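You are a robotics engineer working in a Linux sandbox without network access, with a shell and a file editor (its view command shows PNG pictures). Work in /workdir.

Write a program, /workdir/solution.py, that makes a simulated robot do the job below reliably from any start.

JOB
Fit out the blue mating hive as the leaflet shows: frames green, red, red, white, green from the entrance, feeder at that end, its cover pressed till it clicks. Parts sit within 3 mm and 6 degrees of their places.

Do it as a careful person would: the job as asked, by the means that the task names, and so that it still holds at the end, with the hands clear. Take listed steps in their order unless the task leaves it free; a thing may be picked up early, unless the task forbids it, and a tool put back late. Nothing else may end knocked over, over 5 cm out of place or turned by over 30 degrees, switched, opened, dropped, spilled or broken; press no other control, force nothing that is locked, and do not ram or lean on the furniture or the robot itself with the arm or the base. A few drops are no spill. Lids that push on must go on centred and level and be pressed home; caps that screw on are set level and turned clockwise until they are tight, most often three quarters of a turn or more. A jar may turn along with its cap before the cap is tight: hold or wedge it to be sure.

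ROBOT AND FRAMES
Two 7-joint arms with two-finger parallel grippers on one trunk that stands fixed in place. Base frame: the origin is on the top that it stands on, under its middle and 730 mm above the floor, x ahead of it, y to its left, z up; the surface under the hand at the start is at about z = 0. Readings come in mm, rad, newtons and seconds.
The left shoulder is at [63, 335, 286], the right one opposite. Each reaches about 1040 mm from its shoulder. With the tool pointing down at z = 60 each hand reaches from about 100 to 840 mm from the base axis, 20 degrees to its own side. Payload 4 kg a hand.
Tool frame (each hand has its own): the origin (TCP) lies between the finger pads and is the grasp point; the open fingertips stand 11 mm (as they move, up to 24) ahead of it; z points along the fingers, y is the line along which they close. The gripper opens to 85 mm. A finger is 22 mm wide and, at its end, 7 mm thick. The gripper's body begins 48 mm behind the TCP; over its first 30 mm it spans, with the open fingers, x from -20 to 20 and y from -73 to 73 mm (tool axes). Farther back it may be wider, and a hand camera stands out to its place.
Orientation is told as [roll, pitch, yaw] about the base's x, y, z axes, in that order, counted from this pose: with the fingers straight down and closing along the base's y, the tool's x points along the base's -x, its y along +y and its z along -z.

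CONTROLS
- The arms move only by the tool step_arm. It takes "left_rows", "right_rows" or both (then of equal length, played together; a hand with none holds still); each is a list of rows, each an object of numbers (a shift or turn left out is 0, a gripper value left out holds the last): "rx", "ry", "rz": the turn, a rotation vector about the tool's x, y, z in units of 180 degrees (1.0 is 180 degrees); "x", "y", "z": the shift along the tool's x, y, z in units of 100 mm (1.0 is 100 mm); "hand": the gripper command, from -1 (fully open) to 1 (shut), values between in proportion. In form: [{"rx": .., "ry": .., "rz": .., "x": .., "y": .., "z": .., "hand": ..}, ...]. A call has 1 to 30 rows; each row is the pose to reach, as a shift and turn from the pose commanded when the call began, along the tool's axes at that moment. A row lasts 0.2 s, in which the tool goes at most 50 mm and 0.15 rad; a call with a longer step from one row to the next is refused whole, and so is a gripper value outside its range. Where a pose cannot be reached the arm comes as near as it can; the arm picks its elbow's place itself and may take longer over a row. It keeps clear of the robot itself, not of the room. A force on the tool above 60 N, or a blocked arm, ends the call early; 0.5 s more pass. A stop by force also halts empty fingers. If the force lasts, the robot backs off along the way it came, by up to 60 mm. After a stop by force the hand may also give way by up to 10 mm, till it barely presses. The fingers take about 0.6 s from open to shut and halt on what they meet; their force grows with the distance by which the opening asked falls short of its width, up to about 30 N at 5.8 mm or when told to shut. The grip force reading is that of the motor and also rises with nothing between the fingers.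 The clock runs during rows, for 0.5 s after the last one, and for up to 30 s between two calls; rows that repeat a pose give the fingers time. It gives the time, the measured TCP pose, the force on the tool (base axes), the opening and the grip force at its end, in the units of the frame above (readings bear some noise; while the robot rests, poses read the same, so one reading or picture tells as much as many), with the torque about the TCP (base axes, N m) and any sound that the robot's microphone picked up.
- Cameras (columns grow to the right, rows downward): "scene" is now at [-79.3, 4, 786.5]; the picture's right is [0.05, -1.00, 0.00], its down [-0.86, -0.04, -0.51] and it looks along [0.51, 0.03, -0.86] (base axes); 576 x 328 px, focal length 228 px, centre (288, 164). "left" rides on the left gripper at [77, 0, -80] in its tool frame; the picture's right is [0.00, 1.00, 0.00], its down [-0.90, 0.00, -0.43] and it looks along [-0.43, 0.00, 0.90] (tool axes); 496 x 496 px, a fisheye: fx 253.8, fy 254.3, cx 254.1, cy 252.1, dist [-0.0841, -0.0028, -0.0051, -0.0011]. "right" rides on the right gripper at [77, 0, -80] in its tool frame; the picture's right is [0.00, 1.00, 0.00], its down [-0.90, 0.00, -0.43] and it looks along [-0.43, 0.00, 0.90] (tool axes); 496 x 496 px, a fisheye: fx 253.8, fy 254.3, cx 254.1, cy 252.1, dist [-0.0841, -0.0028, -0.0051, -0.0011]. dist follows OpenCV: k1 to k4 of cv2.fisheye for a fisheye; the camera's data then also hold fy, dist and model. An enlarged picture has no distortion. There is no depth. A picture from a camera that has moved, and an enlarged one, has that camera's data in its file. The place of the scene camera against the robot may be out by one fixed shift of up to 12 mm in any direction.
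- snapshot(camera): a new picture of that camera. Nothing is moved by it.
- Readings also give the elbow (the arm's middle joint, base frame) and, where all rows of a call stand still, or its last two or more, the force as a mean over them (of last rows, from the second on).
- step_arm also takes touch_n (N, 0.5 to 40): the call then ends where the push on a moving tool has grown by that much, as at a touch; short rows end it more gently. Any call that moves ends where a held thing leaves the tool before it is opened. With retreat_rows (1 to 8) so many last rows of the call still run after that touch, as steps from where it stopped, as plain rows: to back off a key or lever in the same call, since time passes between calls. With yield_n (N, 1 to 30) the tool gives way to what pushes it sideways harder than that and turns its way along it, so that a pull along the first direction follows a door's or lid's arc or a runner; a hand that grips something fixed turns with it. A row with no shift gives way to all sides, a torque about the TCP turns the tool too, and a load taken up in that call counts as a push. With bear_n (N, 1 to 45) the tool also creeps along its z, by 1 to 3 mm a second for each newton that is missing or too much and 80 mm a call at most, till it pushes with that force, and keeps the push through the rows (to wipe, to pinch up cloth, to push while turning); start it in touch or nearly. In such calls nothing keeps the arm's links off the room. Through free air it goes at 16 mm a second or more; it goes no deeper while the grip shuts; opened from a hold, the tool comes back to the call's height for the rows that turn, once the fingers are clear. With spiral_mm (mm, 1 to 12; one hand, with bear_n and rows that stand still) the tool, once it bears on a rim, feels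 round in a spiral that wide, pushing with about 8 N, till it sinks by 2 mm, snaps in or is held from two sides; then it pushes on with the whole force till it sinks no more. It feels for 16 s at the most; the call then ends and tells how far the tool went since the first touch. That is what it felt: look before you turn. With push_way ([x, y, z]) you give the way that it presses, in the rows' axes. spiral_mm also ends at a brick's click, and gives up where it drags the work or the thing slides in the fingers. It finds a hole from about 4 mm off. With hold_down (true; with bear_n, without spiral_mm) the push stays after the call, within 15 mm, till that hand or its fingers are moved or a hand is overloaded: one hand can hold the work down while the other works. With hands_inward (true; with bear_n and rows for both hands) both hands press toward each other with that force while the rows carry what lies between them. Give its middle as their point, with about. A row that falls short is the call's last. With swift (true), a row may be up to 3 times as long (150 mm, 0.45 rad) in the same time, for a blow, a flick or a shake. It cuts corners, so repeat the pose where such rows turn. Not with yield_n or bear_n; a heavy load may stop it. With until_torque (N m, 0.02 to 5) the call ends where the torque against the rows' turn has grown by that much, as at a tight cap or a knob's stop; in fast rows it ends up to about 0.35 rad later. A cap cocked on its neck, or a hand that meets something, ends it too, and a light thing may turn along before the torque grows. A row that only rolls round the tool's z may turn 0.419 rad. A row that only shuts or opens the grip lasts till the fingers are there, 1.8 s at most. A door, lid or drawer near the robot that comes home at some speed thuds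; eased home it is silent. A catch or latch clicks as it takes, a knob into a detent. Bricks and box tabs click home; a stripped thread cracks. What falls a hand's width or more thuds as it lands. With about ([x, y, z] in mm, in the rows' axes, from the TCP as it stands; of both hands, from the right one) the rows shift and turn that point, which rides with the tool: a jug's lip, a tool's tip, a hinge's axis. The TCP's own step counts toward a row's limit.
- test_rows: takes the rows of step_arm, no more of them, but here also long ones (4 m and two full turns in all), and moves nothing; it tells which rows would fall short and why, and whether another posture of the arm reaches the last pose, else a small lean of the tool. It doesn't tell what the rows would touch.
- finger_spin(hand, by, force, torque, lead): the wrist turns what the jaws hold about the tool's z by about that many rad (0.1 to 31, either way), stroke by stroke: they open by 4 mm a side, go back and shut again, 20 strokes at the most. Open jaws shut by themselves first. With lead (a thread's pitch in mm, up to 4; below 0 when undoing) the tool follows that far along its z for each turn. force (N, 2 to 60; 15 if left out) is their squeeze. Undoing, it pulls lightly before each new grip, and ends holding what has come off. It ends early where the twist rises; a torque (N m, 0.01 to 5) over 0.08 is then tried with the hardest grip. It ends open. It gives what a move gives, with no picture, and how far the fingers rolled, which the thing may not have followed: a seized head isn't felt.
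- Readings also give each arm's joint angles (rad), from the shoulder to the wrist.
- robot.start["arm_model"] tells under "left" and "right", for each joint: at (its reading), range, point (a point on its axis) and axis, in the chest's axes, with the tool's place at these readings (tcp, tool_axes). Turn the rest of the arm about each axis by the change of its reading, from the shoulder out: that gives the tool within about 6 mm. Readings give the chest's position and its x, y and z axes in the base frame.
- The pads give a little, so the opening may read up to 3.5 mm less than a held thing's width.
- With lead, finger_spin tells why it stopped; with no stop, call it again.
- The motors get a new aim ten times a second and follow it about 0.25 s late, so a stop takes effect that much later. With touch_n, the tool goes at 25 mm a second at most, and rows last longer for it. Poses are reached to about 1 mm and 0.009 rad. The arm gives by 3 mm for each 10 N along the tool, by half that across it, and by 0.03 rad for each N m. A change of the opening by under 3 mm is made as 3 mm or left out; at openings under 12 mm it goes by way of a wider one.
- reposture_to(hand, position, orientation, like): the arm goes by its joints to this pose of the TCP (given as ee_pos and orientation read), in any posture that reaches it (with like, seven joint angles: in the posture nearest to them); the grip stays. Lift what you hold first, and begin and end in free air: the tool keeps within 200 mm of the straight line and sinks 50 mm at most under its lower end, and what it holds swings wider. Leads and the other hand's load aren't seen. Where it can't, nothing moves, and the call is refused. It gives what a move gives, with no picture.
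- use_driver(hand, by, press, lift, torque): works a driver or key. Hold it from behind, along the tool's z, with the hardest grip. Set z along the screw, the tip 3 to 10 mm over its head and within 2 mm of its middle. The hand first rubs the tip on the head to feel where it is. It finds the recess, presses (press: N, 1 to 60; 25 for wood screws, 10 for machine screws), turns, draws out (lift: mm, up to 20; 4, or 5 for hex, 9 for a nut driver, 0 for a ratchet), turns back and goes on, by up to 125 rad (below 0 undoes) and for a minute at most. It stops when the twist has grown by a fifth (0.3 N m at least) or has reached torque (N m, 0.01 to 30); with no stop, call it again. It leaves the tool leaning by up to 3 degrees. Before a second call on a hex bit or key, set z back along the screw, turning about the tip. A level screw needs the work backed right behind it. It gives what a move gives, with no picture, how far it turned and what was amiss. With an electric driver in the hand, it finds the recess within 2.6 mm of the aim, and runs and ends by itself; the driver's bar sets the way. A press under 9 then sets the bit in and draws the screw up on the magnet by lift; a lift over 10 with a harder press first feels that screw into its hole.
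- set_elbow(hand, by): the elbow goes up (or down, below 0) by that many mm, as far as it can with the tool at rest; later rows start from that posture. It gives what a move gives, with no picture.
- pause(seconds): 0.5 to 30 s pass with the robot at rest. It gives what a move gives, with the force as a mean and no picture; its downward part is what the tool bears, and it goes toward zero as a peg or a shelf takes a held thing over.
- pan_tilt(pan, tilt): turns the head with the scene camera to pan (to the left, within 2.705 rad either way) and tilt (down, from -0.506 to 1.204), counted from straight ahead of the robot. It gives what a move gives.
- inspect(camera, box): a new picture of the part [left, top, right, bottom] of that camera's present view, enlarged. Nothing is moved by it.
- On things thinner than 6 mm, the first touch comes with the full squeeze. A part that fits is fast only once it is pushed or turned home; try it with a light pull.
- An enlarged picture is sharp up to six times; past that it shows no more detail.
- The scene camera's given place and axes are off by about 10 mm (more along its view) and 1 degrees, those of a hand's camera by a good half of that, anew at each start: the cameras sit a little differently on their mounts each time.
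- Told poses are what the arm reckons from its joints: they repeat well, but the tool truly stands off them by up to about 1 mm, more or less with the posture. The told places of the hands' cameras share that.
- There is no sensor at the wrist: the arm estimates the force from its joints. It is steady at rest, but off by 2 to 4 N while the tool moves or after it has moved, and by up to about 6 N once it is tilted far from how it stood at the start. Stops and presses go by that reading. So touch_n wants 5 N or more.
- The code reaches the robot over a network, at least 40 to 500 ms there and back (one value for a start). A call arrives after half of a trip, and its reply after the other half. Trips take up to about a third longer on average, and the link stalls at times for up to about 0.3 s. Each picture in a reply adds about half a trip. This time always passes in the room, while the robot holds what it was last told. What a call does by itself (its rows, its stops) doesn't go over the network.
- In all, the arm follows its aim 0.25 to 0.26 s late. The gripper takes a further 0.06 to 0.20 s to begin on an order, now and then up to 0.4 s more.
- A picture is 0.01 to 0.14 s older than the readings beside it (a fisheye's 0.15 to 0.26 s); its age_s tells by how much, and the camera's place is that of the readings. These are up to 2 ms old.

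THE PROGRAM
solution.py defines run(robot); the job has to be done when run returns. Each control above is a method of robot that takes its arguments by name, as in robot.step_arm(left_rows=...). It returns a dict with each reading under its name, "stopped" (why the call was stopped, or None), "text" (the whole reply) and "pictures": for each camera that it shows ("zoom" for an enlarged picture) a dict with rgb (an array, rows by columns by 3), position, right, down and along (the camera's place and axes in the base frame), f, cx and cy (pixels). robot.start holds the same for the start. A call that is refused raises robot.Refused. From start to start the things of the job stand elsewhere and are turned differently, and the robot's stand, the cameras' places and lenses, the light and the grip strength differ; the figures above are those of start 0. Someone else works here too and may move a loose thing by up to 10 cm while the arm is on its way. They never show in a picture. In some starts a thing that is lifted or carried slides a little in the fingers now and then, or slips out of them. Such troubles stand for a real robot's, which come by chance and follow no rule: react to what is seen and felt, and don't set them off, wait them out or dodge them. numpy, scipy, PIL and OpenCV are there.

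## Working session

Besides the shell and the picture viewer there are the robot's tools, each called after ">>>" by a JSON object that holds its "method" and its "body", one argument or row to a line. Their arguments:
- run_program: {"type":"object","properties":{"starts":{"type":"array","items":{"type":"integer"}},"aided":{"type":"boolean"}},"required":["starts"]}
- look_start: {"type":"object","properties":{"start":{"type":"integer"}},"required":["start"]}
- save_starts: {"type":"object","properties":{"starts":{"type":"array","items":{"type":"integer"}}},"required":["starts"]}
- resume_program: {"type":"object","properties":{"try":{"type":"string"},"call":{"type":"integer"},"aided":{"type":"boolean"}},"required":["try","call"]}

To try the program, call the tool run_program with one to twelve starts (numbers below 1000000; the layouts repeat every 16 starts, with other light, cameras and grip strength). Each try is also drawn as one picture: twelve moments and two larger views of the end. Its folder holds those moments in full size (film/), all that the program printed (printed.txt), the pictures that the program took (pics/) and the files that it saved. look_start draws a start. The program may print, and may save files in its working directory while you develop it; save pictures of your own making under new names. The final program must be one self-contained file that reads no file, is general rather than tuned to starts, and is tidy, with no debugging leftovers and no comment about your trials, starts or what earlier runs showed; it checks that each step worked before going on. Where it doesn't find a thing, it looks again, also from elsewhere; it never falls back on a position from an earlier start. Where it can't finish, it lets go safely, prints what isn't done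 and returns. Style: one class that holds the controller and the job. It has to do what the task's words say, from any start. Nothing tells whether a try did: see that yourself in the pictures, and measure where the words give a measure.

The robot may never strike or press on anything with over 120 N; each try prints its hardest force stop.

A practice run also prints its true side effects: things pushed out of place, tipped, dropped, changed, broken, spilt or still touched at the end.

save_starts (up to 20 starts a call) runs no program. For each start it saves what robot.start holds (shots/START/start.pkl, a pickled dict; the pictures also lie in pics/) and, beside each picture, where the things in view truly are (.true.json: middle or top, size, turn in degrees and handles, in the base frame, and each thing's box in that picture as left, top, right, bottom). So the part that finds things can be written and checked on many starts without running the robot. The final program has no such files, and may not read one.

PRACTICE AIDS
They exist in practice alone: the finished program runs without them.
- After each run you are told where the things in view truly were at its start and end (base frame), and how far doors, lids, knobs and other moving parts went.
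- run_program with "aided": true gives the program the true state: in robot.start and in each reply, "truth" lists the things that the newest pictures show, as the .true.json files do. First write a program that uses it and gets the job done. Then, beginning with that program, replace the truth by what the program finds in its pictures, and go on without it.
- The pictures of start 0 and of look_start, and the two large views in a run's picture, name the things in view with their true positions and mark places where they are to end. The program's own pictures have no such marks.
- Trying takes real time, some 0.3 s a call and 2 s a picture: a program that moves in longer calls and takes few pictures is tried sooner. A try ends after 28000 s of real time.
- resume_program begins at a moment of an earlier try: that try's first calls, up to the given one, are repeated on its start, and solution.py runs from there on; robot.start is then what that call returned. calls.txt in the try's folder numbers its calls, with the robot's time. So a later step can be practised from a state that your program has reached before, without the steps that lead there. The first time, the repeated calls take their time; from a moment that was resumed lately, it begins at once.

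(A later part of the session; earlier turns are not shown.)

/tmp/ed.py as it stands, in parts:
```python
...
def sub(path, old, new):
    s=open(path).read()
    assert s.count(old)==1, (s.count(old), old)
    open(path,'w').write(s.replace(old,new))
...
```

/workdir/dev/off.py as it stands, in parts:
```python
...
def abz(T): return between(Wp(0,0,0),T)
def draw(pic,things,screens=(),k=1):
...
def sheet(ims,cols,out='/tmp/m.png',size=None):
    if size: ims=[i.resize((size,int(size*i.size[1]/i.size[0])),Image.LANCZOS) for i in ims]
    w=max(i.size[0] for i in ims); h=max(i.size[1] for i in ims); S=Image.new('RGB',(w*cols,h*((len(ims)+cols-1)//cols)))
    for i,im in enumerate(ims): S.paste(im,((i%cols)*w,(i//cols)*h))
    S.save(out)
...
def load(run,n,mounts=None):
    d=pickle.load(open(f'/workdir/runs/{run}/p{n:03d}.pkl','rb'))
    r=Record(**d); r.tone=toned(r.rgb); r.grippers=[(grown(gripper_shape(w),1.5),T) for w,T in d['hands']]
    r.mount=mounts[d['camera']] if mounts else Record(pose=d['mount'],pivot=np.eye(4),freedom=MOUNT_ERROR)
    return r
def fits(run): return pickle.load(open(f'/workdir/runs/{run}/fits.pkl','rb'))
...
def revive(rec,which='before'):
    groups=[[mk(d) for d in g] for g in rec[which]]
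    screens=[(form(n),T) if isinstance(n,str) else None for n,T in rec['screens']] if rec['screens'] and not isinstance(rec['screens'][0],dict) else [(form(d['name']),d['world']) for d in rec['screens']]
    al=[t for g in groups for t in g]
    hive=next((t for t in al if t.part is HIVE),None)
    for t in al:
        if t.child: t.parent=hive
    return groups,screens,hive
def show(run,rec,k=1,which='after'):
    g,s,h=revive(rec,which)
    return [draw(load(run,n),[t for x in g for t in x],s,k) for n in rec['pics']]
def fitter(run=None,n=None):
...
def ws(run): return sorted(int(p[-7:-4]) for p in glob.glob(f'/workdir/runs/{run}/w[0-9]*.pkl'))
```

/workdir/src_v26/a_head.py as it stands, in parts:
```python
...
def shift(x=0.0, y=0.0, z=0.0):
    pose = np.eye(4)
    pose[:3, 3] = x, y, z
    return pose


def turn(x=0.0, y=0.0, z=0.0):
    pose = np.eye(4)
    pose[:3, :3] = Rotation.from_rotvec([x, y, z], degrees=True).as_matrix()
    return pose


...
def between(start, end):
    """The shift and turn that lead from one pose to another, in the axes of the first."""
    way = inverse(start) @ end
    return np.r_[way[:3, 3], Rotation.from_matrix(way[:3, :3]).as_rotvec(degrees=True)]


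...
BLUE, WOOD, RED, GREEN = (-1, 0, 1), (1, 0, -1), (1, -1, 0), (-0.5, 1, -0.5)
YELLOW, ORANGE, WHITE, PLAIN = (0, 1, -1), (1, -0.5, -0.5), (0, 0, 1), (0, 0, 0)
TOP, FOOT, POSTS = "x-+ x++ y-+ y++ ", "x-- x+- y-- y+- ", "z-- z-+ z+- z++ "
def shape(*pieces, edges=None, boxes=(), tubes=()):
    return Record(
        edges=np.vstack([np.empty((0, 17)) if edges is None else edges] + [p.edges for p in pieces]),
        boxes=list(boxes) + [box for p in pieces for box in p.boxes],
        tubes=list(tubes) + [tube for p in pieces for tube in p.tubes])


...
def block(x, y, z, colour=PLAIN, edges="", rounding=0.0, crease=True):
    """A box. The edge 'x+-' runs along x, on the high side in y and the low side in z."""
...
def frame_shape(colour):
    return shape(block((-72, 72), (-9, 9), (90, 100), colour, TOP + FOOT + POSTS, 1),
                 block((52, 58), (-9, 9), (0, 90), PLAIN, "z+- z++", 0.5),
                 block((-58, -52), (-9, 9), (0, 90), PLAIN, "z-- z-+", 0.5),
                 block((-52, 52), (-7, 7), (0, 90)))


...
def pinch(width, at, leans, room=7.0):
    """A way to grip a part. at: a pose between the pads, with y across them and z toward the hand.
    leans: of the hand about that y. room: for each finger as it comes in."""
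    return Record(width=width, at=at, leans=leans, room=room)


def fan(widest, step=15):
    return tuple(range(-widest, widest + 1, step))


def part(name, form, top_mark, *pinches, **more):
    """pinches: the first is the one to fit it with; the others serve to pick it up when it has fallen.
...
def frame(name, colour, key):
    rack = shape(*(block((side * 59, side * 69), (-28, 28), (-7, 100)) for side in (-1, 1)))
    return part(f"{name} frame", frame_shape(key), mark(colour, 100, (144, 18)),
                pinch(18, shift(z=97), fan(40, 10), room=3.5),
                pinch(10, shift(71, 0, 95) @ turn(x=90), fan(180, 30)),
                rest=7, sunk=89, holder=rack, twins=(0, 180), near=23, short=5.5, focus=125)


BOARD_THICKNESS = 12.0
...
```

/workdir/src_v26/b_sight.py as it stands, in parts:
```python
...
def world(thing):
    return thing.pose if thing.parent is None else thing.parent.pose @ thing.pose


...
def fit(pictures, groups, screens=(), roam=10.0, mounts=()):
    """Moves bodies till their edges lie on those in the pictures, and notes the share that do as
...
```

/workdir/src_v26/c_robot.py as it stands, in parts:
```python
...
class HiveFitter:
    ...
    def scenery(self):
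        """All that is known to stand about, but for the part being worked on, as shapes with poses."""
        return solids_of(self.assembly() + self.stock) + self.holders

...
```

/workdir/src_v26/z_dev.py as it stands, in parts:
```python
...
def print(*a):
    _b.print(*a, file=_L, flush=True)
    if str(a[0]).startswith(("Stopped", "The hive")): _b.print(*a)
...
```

```bash
cd /workdir && cat src/z_dev.py build.sh dev/off.py dev/p2.py dev/mc.py dev/p1.py dev/anom.py dev/log.sh; cat /tmp/ed.py
```

```text
import pickle as _pickle, time as _time, functools as _ft
np.set_printoptions(precision=2, suppress=True, linewidth=200)
_D = Record(n=0, me=None, log=[], drops={}, step=0)
import builtins as _b
_L = open("log.txt", "w")
def print(*a):
    _b.print(*a, file=_L, flush=True)
    if str(a[0]).startswith(("Stopped", "The hive")): _b.print(*a)
_B = shift(456, -39, 0) @ turn(z=-45)
def _t(): return "%6.1f" % _D.me.state["time_s"]
def _ab(T): return between(_B, T)
def _rel(a, b):
    w = inverse(a) @ b
    return np.r_[w[:3, 3], np.degrees([-w[1, 2], w[0, 2]]), bearing(w[:, 0])]
def _wrap(name, after):
    f = getattr(HiveFitter, name)
    @_ft.wraps(f)
    def g(self, *a, **k):
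        _D.me = self
        t = _time.process_time()
        try: r = f(self, *a, **k)
        except self.robot.Refused as e:
            if name == "call": print(_t(), "NOTE refused", a, k.get("hand"), np.array(k.get("position", 0)), str(e)[:300])
            raise
        _D.cpu = _time.process_time() - t
        after(self, r, *a, **k)
        return r
    setattr(HiveFitter, name, g)
def _call(self, r, control, **k):
    _D.n += 1
    heard = [l for l in r["text"].splitlines() if l.startswith("heard")]
    if r.get("stopped") or heard or "spiral_mm" in k or "bear_n" in k:
        print(_t(), "   #%d" % _D.n, control, {a: b for a, b in k.items() if a in ("bear_n", "spiral_mm")}, (r.get("stopped") or "").replace("the force on the tool changed by as much as was asked", "TOUCH").split("; the commanded")[0][:150], heard)
_wrap("call", _call)
def _pic(self, r, camera, point, radius):
    _D.n += 1
    r.index = _D.n; r.camera = camera
    _pickle.dump({k: v for k, v in vars(r).items() if k not in ("tone", "mount", "grippers")} | dict(mount=r.mount.pose, hands=[(self.state[h + "_grip_width"], self.tool(h)) for h in HANDS]), open("p%03d.pkl" % _D.n, "wb"))
_wrap("picture", _pic)
def _desc(t): return dict(name=t.part.name, pose=t.pose.copy(), pivot=t.pivot.copy(), freedom=t.freedom, child=t.parent is not None, sunk=t.sunk, world=world(t), support=t.support, evidence=t.evidence)
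_NAMES = {id(k.shape): k.name for k in [HIVE] + [s[0] for s in STEPS]} | {id(s[0].holder): "holder " + s[0].name for s in STEPS}
_fit = fit
def fit(pictures, groups, screens=(), roam=10.0, mounts=()):
    before = [[_desc(t) for t in g] for g in groups]
    _fit(pictures, groups, screens, roam, mounts)
    _D.log.append(dict(n=_D.n, pics=[p.index for p in pictures], before=before, after=[[_desc(t) for t in g] for g in groups], screens=[(_NAMES[id(f)], T.copy()) for f, T in screens], roam=roam))
def _world(s): return dict(hive=s.hive and _desc(s.hive), fitted=[_desc(t) for t in s.fitted], stock=[_desc(t) for t in s.stock], holders=[(_NAMES[id(f)], T) for f, T in s.holders], mounts={k: m.pose for k, m in s.mounts.items()})
def _found(s, r, k, e, f):
    print(_t(), "FOUND", k.name, "#%d" % _D.n, [p.index for p in r[1]], "fallen" * f, "sup %.2f ev %d" % (r[0].support, r[0].evidence), _ab(r[0].pose), "cpu %.0f" % _D.cpu)
    _pickle.dump(_world(s) | dict(thing=_desc(r[0]), pics=[p.index for p in r[1]]), open("w%03d.pkl" % _D.n, "wb"))
_wrap("find", _found)
_sightings = HiveFitter.sightings
def _sight(s, kind, expected=None, fallen=False):
    for ps, ts in _sightings(s, kind, expected, fallen):
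        print(_t(), " sighting", kind.name, ps[0].camera, [p.index for p in ps], "at", _ab(shift(*ps[0].point))[:2], [(round(t.support, 2), int(t.evidence)) for t in ts[:3]], _ab(ts[0].pose))
        yield ps, ts
HiveFitter.sightings = _sight
_wrap("views", lambda s, r, h, p, radius, wishes, *a: print(_t(), "  views", h, _ab(shift(*p))[:3], [q.index for q in r], "MISSING" * (len(r) < len(wishes))))
_wrap("survey", lambda s, r: print(_t(), "survey", [p.index for p in s.overviews]))
_wrap("align", lambda s, r, ps, *a: print(_t(), " align", ps[-1].camera, "%.2f" % r.support, _ab(r.pose), between(MOUNT if ps[-1].camera != "scene" else np.eye(4), ps[-1].mount.pose), "cpu %.0f" % _D.cpu))
_wrap("calibrate", lambda s, r: print(_t(), "calibrated", _ab(s.hive.pose), [between(MOUNT, s.mounts[h].pose) for h in HANDS]))
_wrap("take_stock", lambda s, r: print(_t(), "stock", [(t.part.name, round(t.support, 2), *_ab(t.pose)[:3].round(0).tolist()) for t in s.stock], "cpu %.0f" % _D.cpu))
def _plan(s, r, t, g):
    T = t.pose @ r.hold
    chain = [r]
    while chain[-1].relay: chain.append(chain[-1].relay)
    print(_t(), "plan", r.hand, "RELAY" * (len(chain) - 1), "pinch", [[g is c.grip for g in t.part.pinches].index(True) for c in chain], "tool yaw", round(bearing(-T[:, 0])), "slant", round(slant(T), 1), "up", _ab(r.up)[:3], "over", _ab(chain[-1].over), "cpu %.0f" % _D.cpu)
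_wrap("plan", _plan)
_wrap("take", lambda s, r, t, p, *a: print(_t(), "take #%d" % _D.n, r, "%.2f" % t.support, _ab(t.pose), s.opening(p.hand), s.state[p.hand + "_grasp_force"]))
_wrap("hand_over", lambda s, r, t, p: print(_t(), "HAND OVER #%d" % _D.n, r))
_wrap("feel", lambda s, r, h, g, *a: r > 3 and print(_t(), "  feel left %.1f" % r, s.state[h + "_wrist_force"]))
_wrap("refind_hive", lambda s, r, p: print(_t(), "REFIND hive", _ab(s.hive.pose)))
def _watch(s, r, h, t, f):
    slide = between(s.tool(h) @ t.grip @ t.pivot, t.pose @ t.pivot) if hasattr(t, "grip") else ""
    print(_t(), "  watch #%d" % _D.n, r, "sup %.2f %.2f" % (s.hive.support, t.support), "hive", _ab(s.hive.pose)[[0, 1, 2, 5]], "rel", _rel(s.hive.pose, world(t)), "slide", slide)
_wrap("watch", _watch)
_wrap("insert", lambda s, r, h, t, *a: print(_t(), "insert #%d" % _D.n, r, _rel(s.hive.pose, s.tool(h) @ t.grip)))
_wrap("confirm", lambda s, r, h, t, *a: print(_t(), "CONFIRM #%d" % _D.n, t.part.name, r))
_wrap("put_back", lambda s, r, *a: print(_t(), "PUT BACK"))
def _move(s, r, h, *g, **k):
    if not r and "touch_n" not in k: print(_t(), "   MOVE SHORT", h, between(s.tool(h), g[-1]), s.state[h + "_joint angles"], s.state[h + "_wrist_force"])
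_wrap("move", _move)
def _travel(s, r, h, g):
    e = between(s.tool(h), g)
    if length(e[:3]) > 21 or length(e[3:]) > 6 or abs(s.state[h + "_joint angles"][2]) > .6: print(_t(), "   TRAVEL", h, e, s.state[h + "_joint angles"])
_wrap("travel", _travel)
#EXTRA
def run(robot):
    t = _time.process_time()
    try:
        HiveFitter(robot).work()
    except Exception:
        import traceback; print(traceback.format_exc()); raise
    finally:
        _pickle.dump(_D.log, open("fits.pkl", "wb"))
        print("cpu", _time.process_time() - t, "calls", _D.n)
#!/bin/sh
cd /workdir
if [ "$1" = clean ]; then cat src/a_head.py src/b_sight.py src/c_robot.py > solution.py; else cat src/a_head.py src/b_sight.py src/c_robot.py src/z_dev.py $1 > solution.py; fi
python3 -c "import ast;ast.parse(open('/workdir/solution.py').read())" && wc -l solution.py
import pickle,glob,sys,time
exec(open('/workdir/src/a_head.py').read()+open('/workdir/src/b_sight.py').read()+open('/workdir/src/c_robot.py').read())
from PIL import Image, ImageDraw
np.set_printoptions(precision=2,suppress=True,linewidth=170)
def toned(rgb): return cv2.GaussianBlur(np.sqrt(rgb.astype(np.float32)+10),(0,0),0.6)
def Wp(a,b,z,yaw=0): return shift(456,-39,0)@turn(z=-45)@shift(a,b,z)@turn(z=yaw)
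def abz(T): return between(Wp(0,0,0),T)
def draw(pic,things,screens=(),k=1):
    im=Image.fromarray(pic.rgb).resize((int(pic.rgb.shape[1]*k),int(pic.rgb.shape[0]*k)),Image.BICUBIC); D=ImageDraw.Draw(im); cam=pic.pose@pic.mount.pose
    solids=pic.grippers+solids_of(things)+list(screens)
    for t in things:
        P,u,n,d,c,pl=visible_edges(pic,cam,t,solids)
        if not len(P): continue
        o=edge_offsets(pic,u,n,c,0,3)
        for a,b in zip(u*k,o):
            D.ellipse([a[0]-1.3,a[1]-1.3,a[0]+.7,a[1]+.7],fill=(0,255,0) if abs(b)<1.3 else (0,255,255) if abs(b)<3.1 else (255,0,255))
    return im
def sheet(ims,cols,out='/tmp/m.png',size=None):
    if size: ims=[i.resize((size,int(size*i.size[1]/i.size[0])),Image.LANCZOS) for i in ims]
    w=max(i.size[0] for i in ims); h=max(i.size[1] for i in ims); S=Image.new('RGB',(w*cols,h*((len(ims)+cols-1)//cols)))
    for i,im in enumerate(ims): S.paste(im,((i%cols)*w,(i//cols)*h))
    S.save(out)
KINDS={k.name:k for k in (HIVE,GATE,GREEN_FRAME,RED_FRAME,WHITE_FRAME,CROWN,CAGE,FEEDER,GUARD,COVER,ROOF)}
def form(name): return KINDS[name[7:]].holder if name.startswith('holder ') else KINDS[name].shape
def load(run,n,mounts=None):
    d=pickle.load(open(f'/workdir/runs/{run}/p{n:03d}.pkl','rb'))
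    r=Record(**d); r.tone=toned(r.rgb); r.grippers=[(grown(gripper_shape(w),1.5),T) for w,T in d['hands']]
    r.mount=mounts[d['camera']] if mounts else Record(pose=d['mount'],pivot=np.eye(4),freedom=MOUNT_ERROR)
    return r
def fits(run): return pickle.load(open(f'/workdir/runs/{run}/fits.pkl','rb'))
def mk(d,hive=None):
    t=body(KINDS[d['name']],d['pose'].copy(),d['freedom'],sunk=d['sunk']); t.pivot=d['pivot']; t.child=d['child']; t.support=d['support']
    if t.child: t.parent=hive
    return t
def revive(rec,which='before'):
    groups=[[mk(d) for d in g] for g in rec[which]]
    screens=[(form(n),T) if isinstance(n,str) else None for n,T in rec['screens']] if rec['screens'] and not isinstance(rec['screens'][0],dict) else [(form(d['name']),d['world']) for d in rec['screens']]
    al=[t for g in groups for t in g]
    hive=next((t for t in al if t.part is HIVE),None)
    for t in al:
        if t.child: t.parent=hive
    return groups,screens,hive
def show(run,rec,k=1,which='after'):
    g,s,h=revive(rec,which)
    return [draw(load(run,n),[t for x in g for t in x],s,k) for n in rec['pics']]
def fitter(run=None,n=None):
    s=HiveFitter(Record(start=pickle.load(open('/workdir/shots/0/start.pkl','rb'))))
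    if run:
        w=pickle.load(open(f'/workdir/runs/{run}/w{n:03d}.pkl','rb'))
        s.hive=mk(w['hive']); s.fitted=[mk(d,s.hive) for d in w['fitted']]; s.stock=[mk(d) for d in w['stock']]
        s.holders=[(form(a),T) for a,T in w['holders']]
        for k,p in w['mounts'].items(): s.mounts[k].pose=p
        s.thing=mk(w['thing']); s.pics=[load(run,i) for i in w['pics']]
    return s
NOMINAL=[Wp(395.25,104.4,12),Wp(240,-65,19),Wp(240,-100,19),Wp(240,40,19),Wp(240,5,19),Wp(240,-30,19),Wp(-164.75,-50.1,12),Wp(395.25,19.8,15),Wp(395,-90.3,16),Wp(-109.7,115,12),Wp(-204.6,115.1,12),Wp(-365,-40.2,12)]
def scene(step,s=None):
    s=s or fitter(); s.hive=body(HIVE,Wp(30.1,-40.15,12,0),STANDING); s.fitted=[]
    for k,t,seat in STEPS[:step]:
        tk=next(x for x in s.assembly() if x.part is t)
        s.fitted.append(body(k,inverse(s.hive.pose)@world(tk)@seat,SEATED,s.hive))
    s.stock=[body(k,T,UPRIGHT,sunk=k.sunk) for (k,_,_),T in list(zip(STEPS,NOMINAL))[step+1:]]
    s.holders=[(k.holder,T) for (k,_,_),T in zip(STEPS,NOMINAL)]
    k,t,seat=STEPS[step]
    return s,k,world(next(x for x in s.assembly() if x.part is t))@seat
def tell(r,t):
    T=t.pose@r.hold
    chain=[r]
    while chain[-1].relay: chain.append(chain[-1].relay)
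    return (r.hand,"RELAY"*(len(chain)-1),'pinch',[[g is c.grip for g in t.part.pinches].index(True) for c in chain],'yaw',round(bearing(-T[:,0])),'slant',round(slant(T),1),'up',abz(r.up)[:3],'over',abz(chain[-1].over))
def ws(run): return sorted(int(p[-7:-4]) for p in glob.glob(f'/workdir/runs/{run}/w[0-9]*.pkl'))
exec(open('/workdir/dev/off.py').read())
def replan(run,n):
    s=fitter(run,n); t=s.thing; k=t.part
    if k.twins==ROUND and abs(t.pose[2,2])<.98: t.pose=t.pose@turn(z=bearing(t.pose[2]))
    kind,tk,seat=[x for x in STEPS if x[0] is k][0]
    goal=world(next(x for x in s.assembly() if x.part is tk))@seat
    print(run,n,k.name,abz(t.pose@shift(*skin(k.shape).mean(0)))[:3],'up',t.pose[2,:3],'foot %.1f'%foot_height(t),[[len(list(s.grasps(h,t,g))) for g in k.pinches] for h in HANDS])
    try: r=s.plan(t,goal); print('   ',*tell(r,t)[:8],r.relay and len(r.relay.meetings))
    except RuntimeError as e: print('   ',e)
for run in sys.argv[1:]:
  for d in sorted(glob.glob(f'/workdir/runs/{run}*')):
    r=d.split('/')[-1]
    for l in open(d+'/log.txt'):
        if 'FOUND' in l and 'fallen' in l: replan(r,int(l.split('#')[1].split()[0]))
exec(open('/workdir/dev/off.py').read())
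step=int(sys.argv[1]); N=int(sys.argv[2]); rng=np.random.default_rng(1)
s,k,goal=scene(step)
RT=resting_turns(k); print(k.name,[np.round(r.as_matrix()[2],2).tolist() for r in RT])
pts=skin(k.shape,3); obst=s.scenery()+[(HIVE_BULK,s.hive.pose)]
res=[]
while len(res)<N:
    i=rng.integers(len(RT))
    if len(sys.argv)>3: i=int(rng.choice([int(c) for c in sys.argv[3]]))
    T=np.eye(4); T[:3,:3]=(Rotation.from_rotvec(Z*rng.uniform(0,6.283))*RT[i]).as_matrix()
    c=place(NOMINAL[step])+(place(goal)-place(NOMINAL[step]))*rng.uniform(0,.3)+rng.normal(size=3)*35
    P=apply(T,pts); T=shift(*(c-P.mean(0))[:2],12-P[:,2].min())@T
    ab=abz(shift(*apply(T,pts).mean(0)))
    if inside(obst,apply(T,pts),.5).any() or abs(ab[1])>150 or abs(ab[0])>450: continue
    if k.twins==ROUND and abs(T[2,2])<.98: T=T@turn(z=bearing(T[2]))
    t=body(k,T,TUMBLED); t0=time.time()
    try: r=s.plan(t,goal); out=tell(r,t)[:8]+(r.relay and len(r.relay.meetings),)
    except RuntimeError: out=None
    res.append(out is not None); print(i,ab[:2].round(),'axis',round(bearing(inverse(Wp(0,0,0))[:3,:3]@T[:3,2])),out,'%.0fs'%(time.time()-t0),flush=True)
print(np.mean(res))
exec(open('/workdir/dev/off.py').read())
for i in range(12):
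    s,k,goal=scene(i); t=body(k,NOMINAL[i],UPRIGHT,sunk=k.sunk); t0=time.time()
    try: print(k.name,*tell(s.plan(t,goal),t),'%.1fs'%(time.time()-t0))
    except RuntimeError as e: print(e,'%.1fs'%(time.time()-t0))
import sys,re,glob,os
def nums(s): return [float(x) for x in re.findall(r'-?\d+\.?\d*(?:e-?\d+)?',s)]
for R in sys.argv[1:]:
  for d in sorted(glob.glob(f'/workdir/runs/{R}*')):
    print('==',os.path.basename(d))
    f=d+'/log.txt' if os.path.exists(d+'/log.txt') else d+'/printed.txt'
    part='';views=0
    for l in open(f):
        l=re.sub(r' +',' ',l.replace('np.float64','').replace('array','')).replace('[ ','[').replace(' ]',']').strip()
        show=False
        if ' views ' in l: views+=1; show='MISSING' in l
        elif 'FOUND' in l:
            part=l.split('FOUND ')[1].split(' #')[0]
            show=views>2 or nums(l.split('sup')[1])[0]<.75 or 'fallen' in l; l+=' after %d looks'%views; views=0
        elif 'watch' in l:
            sl=nums(l.split('slide')[1]); su=nums(l.split('sup')[1])[:2]
            show='False' in l or min(su)<.62 or (sl and (max(map(abs,sl[:3]))>2.5 or max(map(abs,sl[3:]))>2.5))
        elif 'calibrated' in l: views=0
        elif ' align ' in l: show=nums(l.split('align')[1])[0]<.78
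        elif any(k in l for k in ('False','left the tool','thud','PUT','REFIND','spiral','Stopped','Error','Traceback','TRAVEL','fitted out','NOTE','force','RELAY','HAND OVER','DROP')) : show=True
        elif 'MOVE SHORT' in l: show=max(map(abs,nums(l.split('[')[1])[:3]))>5
        elif 'survey' in l: show=nums(l)[0]>60
        elif l.startswith('cpu'): show=True
        if show: print(part[:6].ljust(6),l[:190])
#!/bin/sh
# usage: log.sh RUN [from] [to]
sed 's/np.float64//g; s/array//g; s/  */ /g; s/\[ /[/g; s/ \]/]/g' /workdir/runs/$1/log.txt | awk -v a=${2:-0} -v b=${3:-99999} '($1+0>=a && $1+0<=b) || $1+0==0' | cut -c1-200
A,B,C,D='/workdir/src/a_head.py','/workdir/src/b_sight.py','/workdir/src/c_robot.py','/workdir/src/z_dev.py'
def sub(path, old, new):
    s=open(path).read()
    assert s.count(old)==1, (s.count(old), old)
    open(path,'w').write(s.replace(old,new))
def method(name, new, path=C):
    import re
    s=open(path).read()
    m=re.search(r'^    def %s\(.*?(?=^    def |^    @|^    # |^\ndef )'%name, s, re.S|re.M)
    assert m, name
    open(path,'w').write(s[:m.start()]+(new.strip('\n')+'\n\n' if new else '')+s[m.end():])
def function(name, new, path):
    import re
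    s=open(path).read()
    m=re.search(r'^def %s\(.*?(?=^\S|\Z)'%name, s, re.S|re.M)
    assert m, name
    open(path,'w').write(s[:m.start()]+(new.strip('\n')+'\n\n\n' if new else '')+s[m.end():])
```

```bash
cd /workdir && for s in 38 39 40 42; do echo == $s; grep -n -B3 -A4 "take #.*False" runs/026_start$s/log.txt | sed 's/np.float64//g; s/array//g; s/  */ /g' | cut -c1-200; done
```

```text
== 38
137- 831.6 views left [-111. 115.7 34.67] [387] 
138- 831.6 FOUND bee guard #387 [385, 387] sup 0.94 ev 124 [-110.61 115.86 11.9 -0. -0. -0.02] cpu 0
139- 831.6 plan left pinch [0] tool yaw -135 slant 0.0 up [-110.61 115.86 191.22] over [ 29.45 8.83 191.22 -0.1 -0.14 0.24] cpu 2
140: 846.9 take #392 False 0.65 [-110.61 115.86 11.9 -0. -0. -0.02] 42.4 0.1
141- 855.0 views left [-110.61 115.86 36.9 ] [396] 
142- 855.0 sighting bee guard left [396] at [-110.61 115.86] [((0.91), 58)] [-108.89 62. 13.63 -0. 0. -0.02]
143- 860.6 views left [-108.89 62. 38.63] [398] 
144- 860.6 FOUND bee guard #398 [396, 398] sup 0.91 ev 114 [-108.8 62.1 13.54 -0. -0. -0.02] cpu 1
== 39
155- 863.2 views left [-205.61 114.04 17.15] [450] 
156- 863.2 FOUND feeder cover #450 [448, 450] sup 0.94 ev 258 [-205.78 113.97 10.57 -0. -0. 0.33] cpu 1
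157- 863.2 plan left pinch [0] tool yaw -135 slant 0.0 up [-205.78 113.97 193.42] over [ 29.28 5.87 193.42 -0.23 -0.06 0.7 ] cpu 0
158: 876.5 take #455 False 0.67 [-205.78 113.97 10.57 -0. -0. 0.33] 38.3 0.1
159- 884.1 views left [-205.78 113.97 16.57] [459] 
160- 884.1 sighting feeder cover left [459] at [-205.78 113.97] [((0.99), 145)] [-192.41 21.12 12.32 -0. -0. 0.33]
161- 889.4 views left [-192.41 21.12 18.32] [461] 
162- 889.4 FOUND feeder cover #461 [459, 461] sup 0.97 ev 279 [-192.75 21.02 11.44 -0. -0. 0.33] cpu 1
== 40
115- 746.6 views left [-165.16 -63.19 37.61] [329] 
116- 746.6 FOUND crown board #329 [327, 329] sup 0.99 ev 413 [-165.01 -49.56 12.23 -0. 0. -0.52] cpu 1
117- 746.6 plan left pinch [0] tool yaw 134 slant 0.0 up [-165.01 -49.56 162.93] over [ 30.18 -39.92 162.93 0.05 -0.13 -0.71] cpu 0
118: 763.3 take #334 False 0.68 [-165.01 -49.56 12.23 -0. 0. -0.52] 26.5 0.1
119- 768.6 views left [-165.14 -63.56 37.23] [338] 
120- 768.6 sighting crown board left [338] at [-165.14 -63.56] [((0.98), 216), ((0.57), 30)] [-188.6 -30. 12.29 0.01 0. -2.05]
121- 774.5 views left [-189.1 -43.99 37.29] [340] 
122- 774.5 FOUND crown board #340 [338, 340] sup 0.99 ev 433 [-188.43 -30.09 11.7 0.01 0. -2.04] cpu 1
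== 42
173-1144.1 views left [-206.22 115.22 17.49] [475] 
174-1144.1 FOUND feeder cover #475 [473, 475] sup 0.89 ev 226 [-206.22 114.97 11.45 0. -0. -0.51] cpu 1
175-1144.1 plan left pinch [0] tool yaw -136 slant 0.0 up [-206.22 114.97 194.44] over [ 29.68 7.04 194.44 -0.02 -0.06 -0.32] cpu 0
176:1158.0 take #480 False 0.64 [-206.22 114.97 11.45 0. -0. -0.51] 38.4 0.0
177-1166.0 views left [-206.22 114.97 17.45] [484] 
178-1166.0 sighting feeder cover left [484] at [-206.22 114.97] [((0.92), 121)] [-162.41 58.79 10.62 0. -0. -0.51]
179-1171.6 views left [-162.41 58.79 16.62] [486] 
180-1171.6 FOUND feeder cover #486 [484, 486] sup 0.91 ev 240 [-162.53 58.87 10.85 0. -0. -0.51] cpu 1
```

```bash
cd /workdir && tail -22 runs/026_start47/log.txt | sed 's/np.float64//g; s/array//g; s/  */ /g' | cut -c1-220; cat > /tmp/v.py <<'E'
exec(open('/workdir/dev/off.py').read())
r='026_start47'; n=ws(r)[-1]; s=fitter(r,n)
print(n,[p.index for p in s.pics],abz(s.thing.pose))
sheet([draw(p,[s.thing],s.scenery()) for p in s.pics],3,size=520)
E
python3 /tmp/v.py
```

```text
 220.6 watch #61 True sup 0.68 0.96 hive [ 29.01 -40.29 12.88 -0.43] rel [ -0.04 100.09 54.45 -0.18 -0.45 0.11] slide [ 0.17 -0.04 0.29 -0.45 -0.32 0.14]
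 228.9 #64 step_arm {} stopped in row 21 (right hand): TOUCH []
 228.9 feel left 4.6 [1.1, 1.0, 0.3]
 228.9 insert #64 True [ 0.79 100.47 9.45 -0.18 -0.45 0.28]
 235.4 watch #71 True sup 0.71 0.86 hive [ 29.39 -40.07 12.91 0.01] rel [ -0.19 100.87 9.95 -0.82 -0.3 0.07] slide 
 235.4 CONFIRM #71 entrance gate True
 247.1 views right [238.86 -30.07 120.17] [75] 
 247.1 sighting green frame right [75] at [238.86 -30.07] [((0.8), 52), ((0.6), 18), ((0.58), 14)] [240.22 -29.56 21.99 -0. 0. 179.76]
 253.3 views right [240.22 -29.55 121.99] [77] 
 253.3 FOUND green frame #77 [75, 77] sup 0.79 ev 104 [ 239.81 -29.73 21.26 0.01 -0.01 -179.97] cpu 1
 253.3 plan right pinch [0] tool yaw 135 slant 0.0 up [239.81 -29.73 162.89] over [ 29.37 29.94 162.89 0.04 -0.02 -179.99] cpu 1
 274.9 take #84 True 0.82 [239.85 -29.67 20.53 -0.02 0.01 179.94] 18.2 31.4
 281.1 #87 step_arm {} stopped in row 6 (right hand): the held thing left the tool []
 281.1 MOVE SHORT right [-105.53 -29.44 -0.41 -0.01 -0.21 -0.07] [0.386, 0.548, 0.017, 1.208, -0.009, 1.384, -1.159] [0.7, -0.6, 0.1]
 281.1 insert #87 False [105.92 40.18 149.69 0.01 -0.21 179.93]
 281.1 MOVE SHORT right [ 0. 0. 0. 0. -0. 0.] [0.386, 0.548, 0.017, 1.208, -0.009, 1.384, -1.159] [0.7, -0.6, 0.1]
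 313.1 views right [134.81 0.19 70. ] [93, 95, 97] 
 313.1 sighting green frame right [93, 95, 97] at [134.81 0.19] [((0.69), 63), ((0.68), 61), ((0.67), 59)] [ 188.63 -119.01 107.78 0.1 -175.96 15.69]
 363.4 views right [ 182.83 -136.68 9.52] [99, 101, 103] 
 363.4 FOUND green frame #103 [93, 95, 97, 99, 101, 103] fallen sup 0.72 ev 162 [ 183.75 -136.24 111.65 -0.92 -179.98 0.03] cpu 24
Stopped, as the green frame lies where no hand can take it. Not fitted: green frame, red frame, red frame, white frame, green frame, crown board, queen cage, feeder, bee guard, feeder cover, roof.
cpu 91.174602573 calls 104
103 [93, 95, 97, 99, 101, 103] [ 183.75 -136.24  111.65   -0.92 -179.98    0.03]
```

View /tmp/m.png

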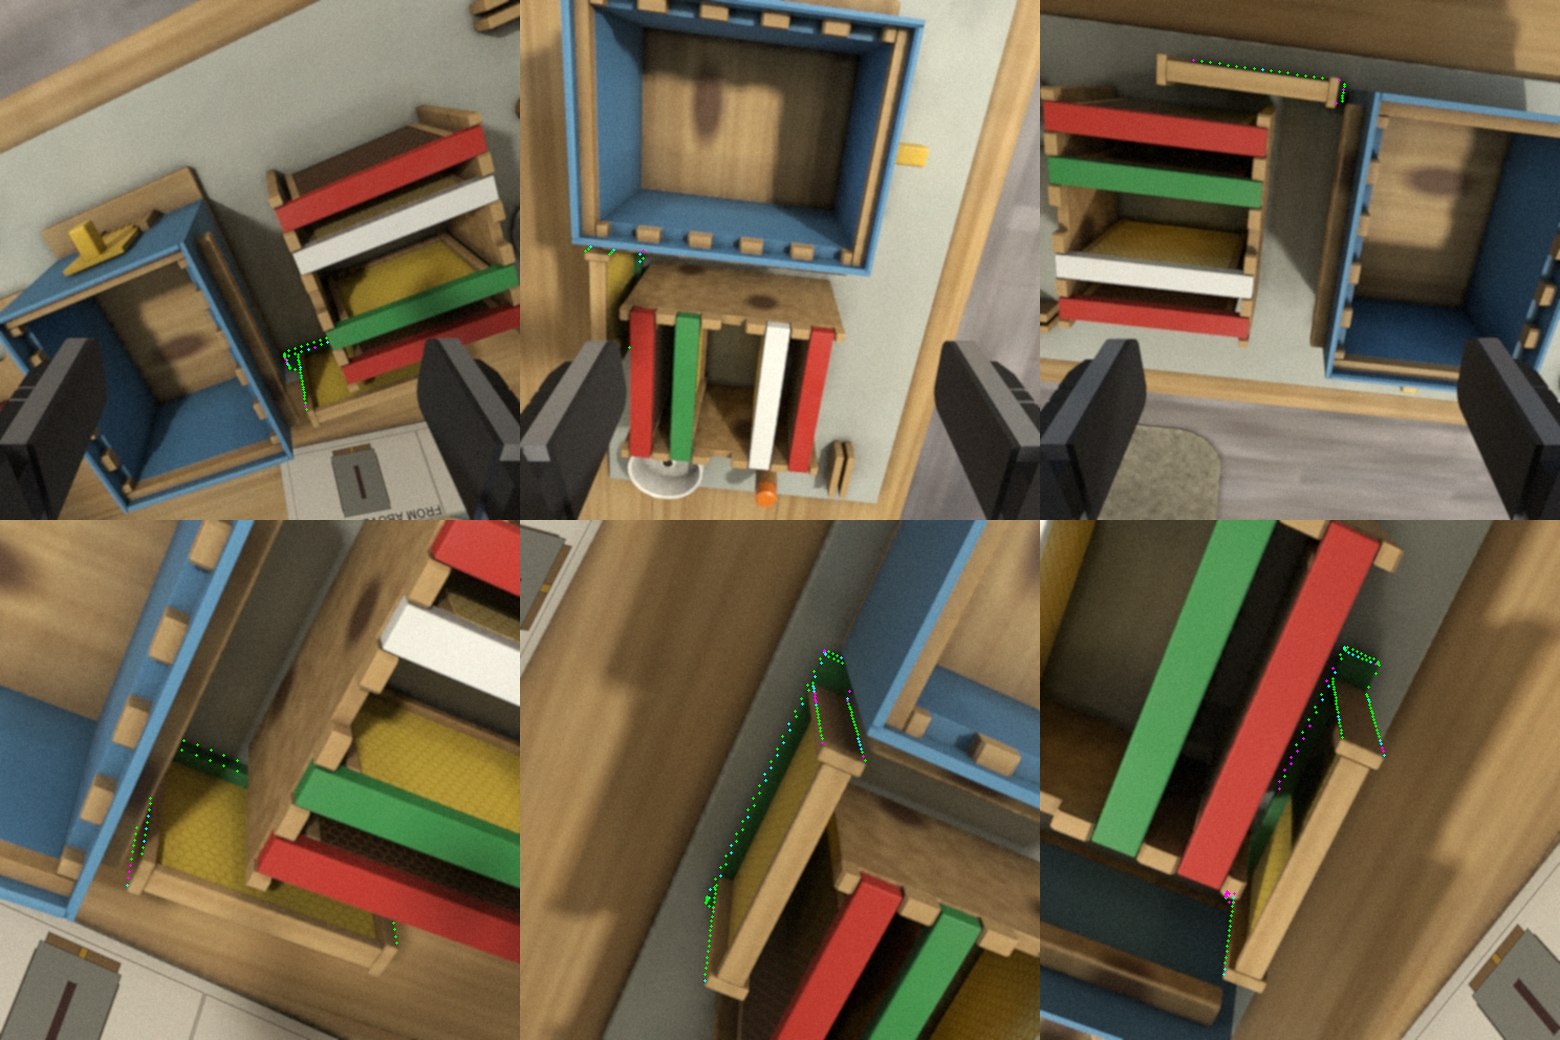

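```bash
cd /workdir && cat > /tmp/e1.py <<'E'
exec(open('/tmp/ed.py').read())
sub(A,'''                 block((-52, 52), (-7, 7), (0, 90)))''','''                 block((-52, 52), (-7, 7), (0, 90), PLAIN, "x-- x+-", 0.5))''')
sub(A,'''                pinch(10, shift(71, 0, 95) @ turn(x=90), fan(180, 30)),
''','''                pinch(10, shift(71, 0, 95) @ turn(x=90), fan(180, 30)),
                *(pinch(14, shift(x, 0, 4) @ turn(y=180), fan(45), 4) for x in (0, 30)),
                *(pinch(18, shift(52, 0, z) @ turn(y=90), fan(45), 4) for z in (20, 55)),
''')
E
python3 /tmp/e1.py; time python3 dev/p2.py 026_start47; cat > /tmp/v.py <<'E'
exec(open('/workdir/dev/off.py').read())
r='026_start47'; n=ws(r)[-1]; s=fitter(r,n)
fit(s.pics,[[s.thing]],s.scenery(),roam=5); print(s.thing.support,s.thing.evidence,abz(s.thing.pose))
sheet([draw(p,[s.thing],s.scenery()) for p in s.pics[3:]],3,size=620)
E
python3 /tmp/v.py
```

```text
026_start47 103 green frame [ 183.74 -136.26   56.63] up [ 0. -0. -1.] foot 12.6 [[0, 0, 0, 5, 0, 0], [0, 0, 0, 16, 0, 0]]
    right RELAY pinch [3, 0] yaw -46 slant 0.0 4
0.675 196.0 [ 183.74 -136.41  110.05    0.8   180.     -0.09]
real	0m5.515s
user	0m4.929s
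sys	0m0.129s
```

View /tmp/m.png

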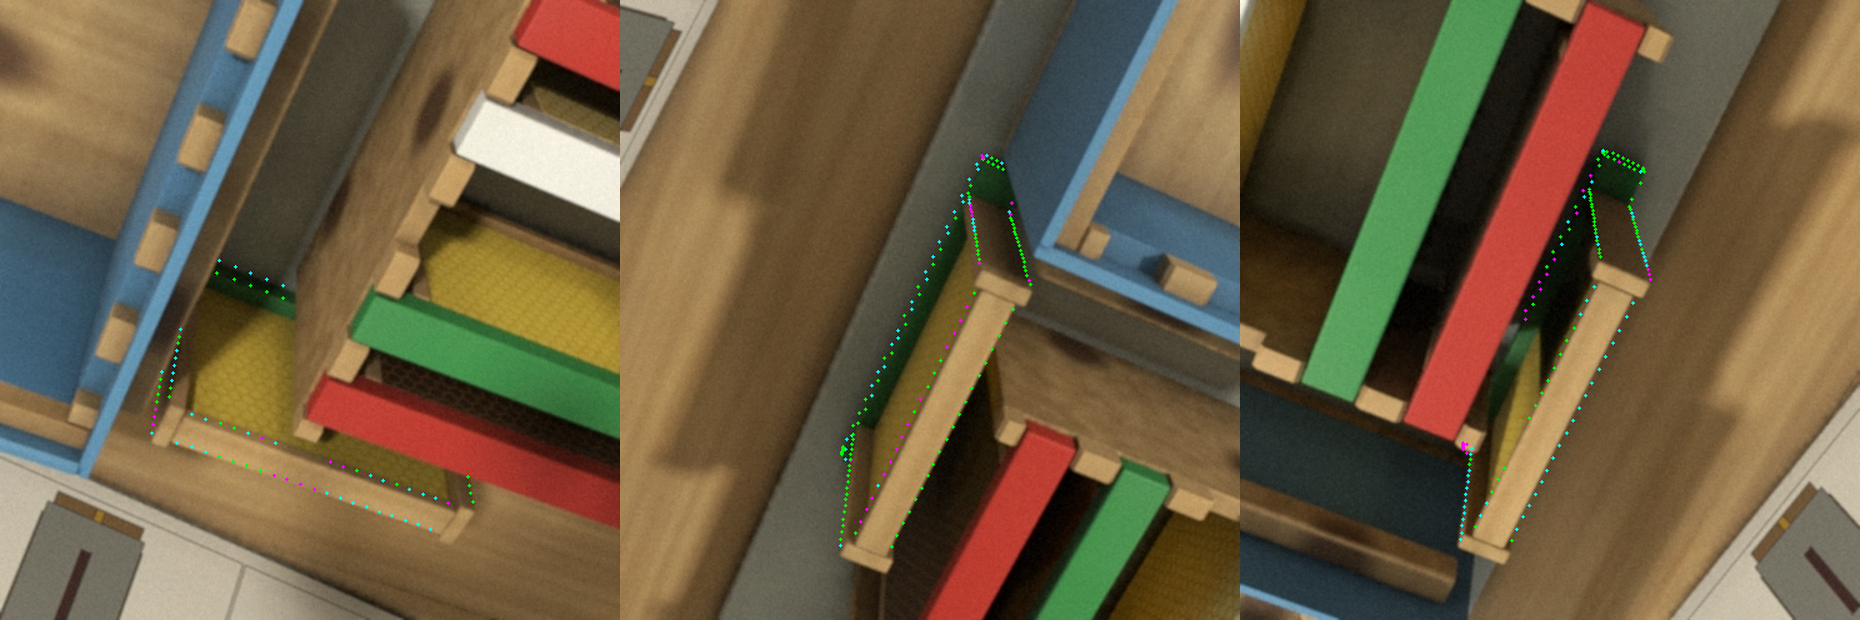

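```bash
cd /workdir && cat > /tmp/v.py <<'E'
exec(open('/workdir/dev/off.py').read())
r='026_start47'; n=ws(r)[-1]; s=fitter(r,n); T=s.thing.pose.copy()
def fs(w,z0,z1,sw=9):
    return shape(block((-72, 72), (-9, 9), (90, 100), GREEN, TOP + FOOT + POSTS, 1),
                 block((52, 58), (-sw, sw), (z1, 90), PLAIN, "z+- z++ y+- x-- x+-", 0.5),
                 block((-58, -52), (-sw, sw), (z1, 90), PLAIN, "z-- z-+ y-- x-- x+-", 0.5),
                 block((-52, 52), (-w, w), (z0, 90), PLAIN, "x-- x+-", 0.5))
for w in (5,5.5,6,6.5,7):
  row=[]
  for z0 in (-2,-1,0,1,2):
    s.thing.part.shape=fs(w,z0,z0); s.thing.pose=T.copy()
    fit(s.pics,[[s.thing]],s.scenery(),roam=3); row.append('%.2f/%d'%(s.thing.support,s.thing.evidence))
  print(w,row)
s.thing.part.shape=fs(6,0,0); s.thing.pose=T.copy()
fit(s.pics,[[s.thing]],s.scenery(),roam=3); print(abz(s.thing.pose))
sheet([draw(p,[s.thing],s.scenery()) for p in s.pics[3:]],3,size=620)
E
python3 /tmp/v.py
```

```text
5 ['0.69/143', '0.60/158', '0.60/164', '0.61/167', '0.61/167']
5.5 ['0.69/143', '0.74/376', '0.73/358', '0.73/361', '0.72/350']
6 ['0.69/145', '0.83/526', '0.83/526', '0.83/523', '0.82/508']
6.5 ['0.72/158', '0.85/543', '0.84/531', '0.84/533', '0.83/514']
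7 ['0.72/158', '0.72/340', '0.72/337', '0.71/331', '0.72/340']
[ 183.55 -135.93  112.78    0.86  179.91   -0.14]
```

View /tmp/m.png

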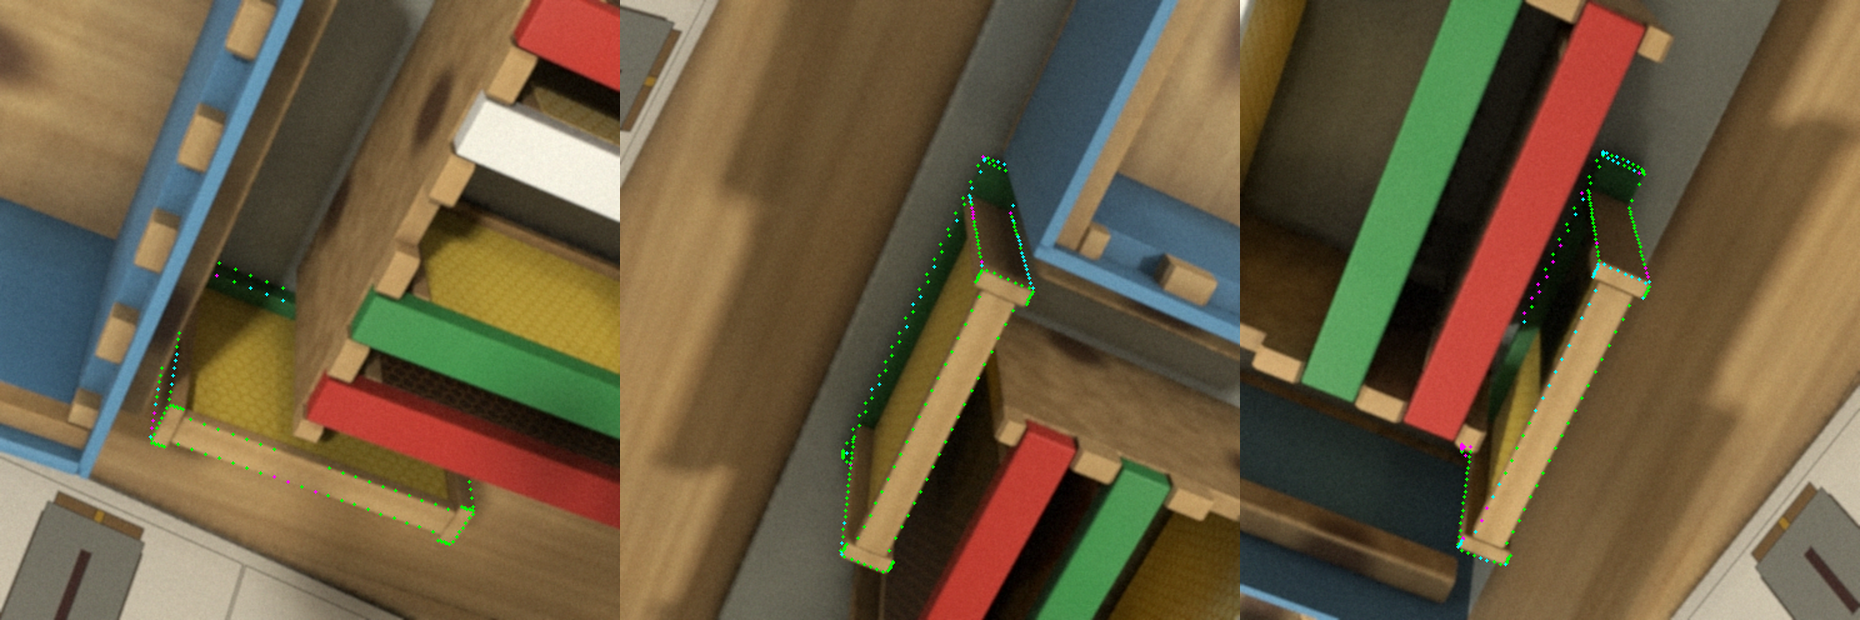

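```bash
cd /workdir && cat > /tmp/e1.py <<'E'
exec(open('/tmp/ed.py').read())
sub(A,'''block((-52, 52), (-7, 7), (0, 90), PLAIN, "x-- x+-", 0.5))''','''block((-52, 52), (-6.2, 6.2), (0, 90), PLAIN, "x-- x+-", 0.5))''')
sub(A,'''"z+- z++", 0.5),
                 block((-58, -52), (-9, 9), (0, 90), PLAIN, "z-- z-+", 0.5)''','''"z+- z++ y+-", 0.5),
                 block((-58, -52), (-9, 9), (0, 90), PLAIN, "z-- z-+ y--", 0.5)''')
sub(A,"pinch(14, shift(x, 0, 4)","pinch(12, shift(x, 0, 4)")
E
python3 /tmp/e1.py; cat > /tmp/v.py <<'E'
exec(open('/workdir/dev/off.py').read())
rows=[]
for r in ('026_start36','026_start40','026_start45'):
  for rec in fits(r):
    if len(rec['before'])==2 and 'frame' in rec['before'][1][0]['name'] and rec['roam']==6:
        g,sc,h=revive(rec); ps=[load(r,n) for n in rec['pics']]
        fit(ps,g,sc,roam=6); t=g[1][0]; a=rec['after'][1][0]
        d=between(a['world']@shift(z=50),world(t)@shift(z=50))
        rows.append((a['support'],t.support,*d))
rows=np.array(rows); print(len(rows)); print(rows.mean(0)); print(abs(rows).max(0)); print(rows.min(0)); print(rows[:,2:].std(0))
E
python3 /tmp/v.py; sh dev/log.sh 026_start40 | grep -B8 -A8 "CONFIRM.*False"
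```

```text
62
[ 0.92  0.92  0.01 -0.03  0.01 -0.02 -0.01 -0.  ]
[0.99 1.   0.47 0.34 0.23 0.41 0.16 0.09]
[ 0.82  0.82 -0.47 -0.34 -0.17 -0.34 -0.16 -0.09]
[0.08 0.09 0.06 0.1  0.05 0.02]
 485.7 take #209 True 0.90 [239.5 4.63 20.76 0. 0.01 179.37] 18.0 43.4
 500.8 watch #217 True sup 0.86 0.86 hive [30.32 -40.08 12.52 -0.66] rel [0.07 -35.32 149.73 -0.45 -0.16 179.54] slide [-0.33 -0.3 0.65 -0.38 0.21 0.49]
 508.9 watch #223 True sup 0.93 0.91 hive [30.07 -39.82 12.8 -0.58] rel [0.33 -35.84 47.87 -0.46 -0.1 -179.95] slide [-0.35 0.05 -0.22 -0.42 0.24 -0.08]
 511.2 watch #227 True sup 0.94 0.96 hive [30.03 -39.85 12.89 -0.56] rel [0.38 -35.31 48.11 -0.11 -0.06 -179.96] slide [0.12 -0.1 -0.03 -0.24 -0.02 -0.13]
 516.6 #230 step_arm {} stopped in row 12 (right hand): TOUCH []
 516.6 feel left 6.0 [-0.4, -1.1, 0.1]
 516.6 insert #230 True [0.12 -35.05 25.81 -0.11 -0.23 -179.96]
 522.5 watch #237 True sup 0.92 0.82 hive [29.91 -39.9 12.82 -0.6] rel [-0.02 -40.86 25.18 -3.46 -0.23 -179.94] slide 
 522.5 CONFIRM #237 white frame False
 553.2 views right [29.23 -74.8 70.] [241, 243, 245] 
 553.2 sighting white frame right [241, 243, 245] at [29.23 -74.8] [((0.79), 181), ((0.78), 177), ((0.78), 177)] [29.52 -74.25 38.63 0.44 -0.26 179.43]
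 602.6 views right [30. -74.54 138.63] [247, 249, 251] 
 602.6 FOUND white frame #251 [241, 243, 245, 247, 249, 251] fallen sup 0.77 ev 338 [29.49 -74.35 38.34 0.38 -0.25 179.46] cpu 30
 602.6 plan right pinch [0] tool yaw 134 slant 0.3 up [29.49 -74.35 162.78] over [29.51 -74.92 162.78 -0.14 -0.08 179.4] cpu 0
 619.7 take #258 True 0.78 [29.72 -74.5 38.5 -0.35 -0.21 179.42] 18.0 44.1
 632.5 watch #266 True sup 0.84 0.83 hive [30.37 -39.84 12.57 -0.62] rel [-0.85 -35.13 149.64 -0.21 -0.14 179.9] slide [-0.02 0.03 0.43 -0.47 0.01 0.14]
 640.6 watch #272 True sup 0.94 0.89 hive [30.1 -39.77 12.76 -0.64] rel [1.41 -36.36 47.77 -0.74 -0.77 179.92] slide [-0.22 -0.12 -0.62 -0.54 0.64 0.]
```

```bash
cd /workdir && cat > /tmp/v.py <<'E'
exec(open('/workdir/dev/off.py').read())
r='026_start40'
for rec in fits(r):
    if rec['n']==237:
        g,sc,h=revive(rec); ps=[load(r,n) for n in rec['pics']]
        fit(ps,g,sc,roam=rec['roam']); t=g[-1][0]; a=rec['after'][-1][0]
        print(rec['roam'],a['support'],between(np.eye(4),a['pose']@turn(z=180)),t.support,between(np.eye(4),t.pose@turn(z=180)))
        last=rec
sheet(show(r,last),2,size=750)
E
python3 /tmp/v.py
```

```text
6 0.8648648648648649 [ -0.23 -36.66  25.34  -1.27  -0.18  -0.03] 0.8581081081081081 [ -0.23 -36.68  25.33  -1.28  -0.16  -0.03]
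0 0.8177570093457944 [ -0.02 -40.86  25.18  -3.46  -0.23   0.05] 0.8177570093457944 [ -0.03 -40.82  25.17  -3.44  -0.21   0.05]
```

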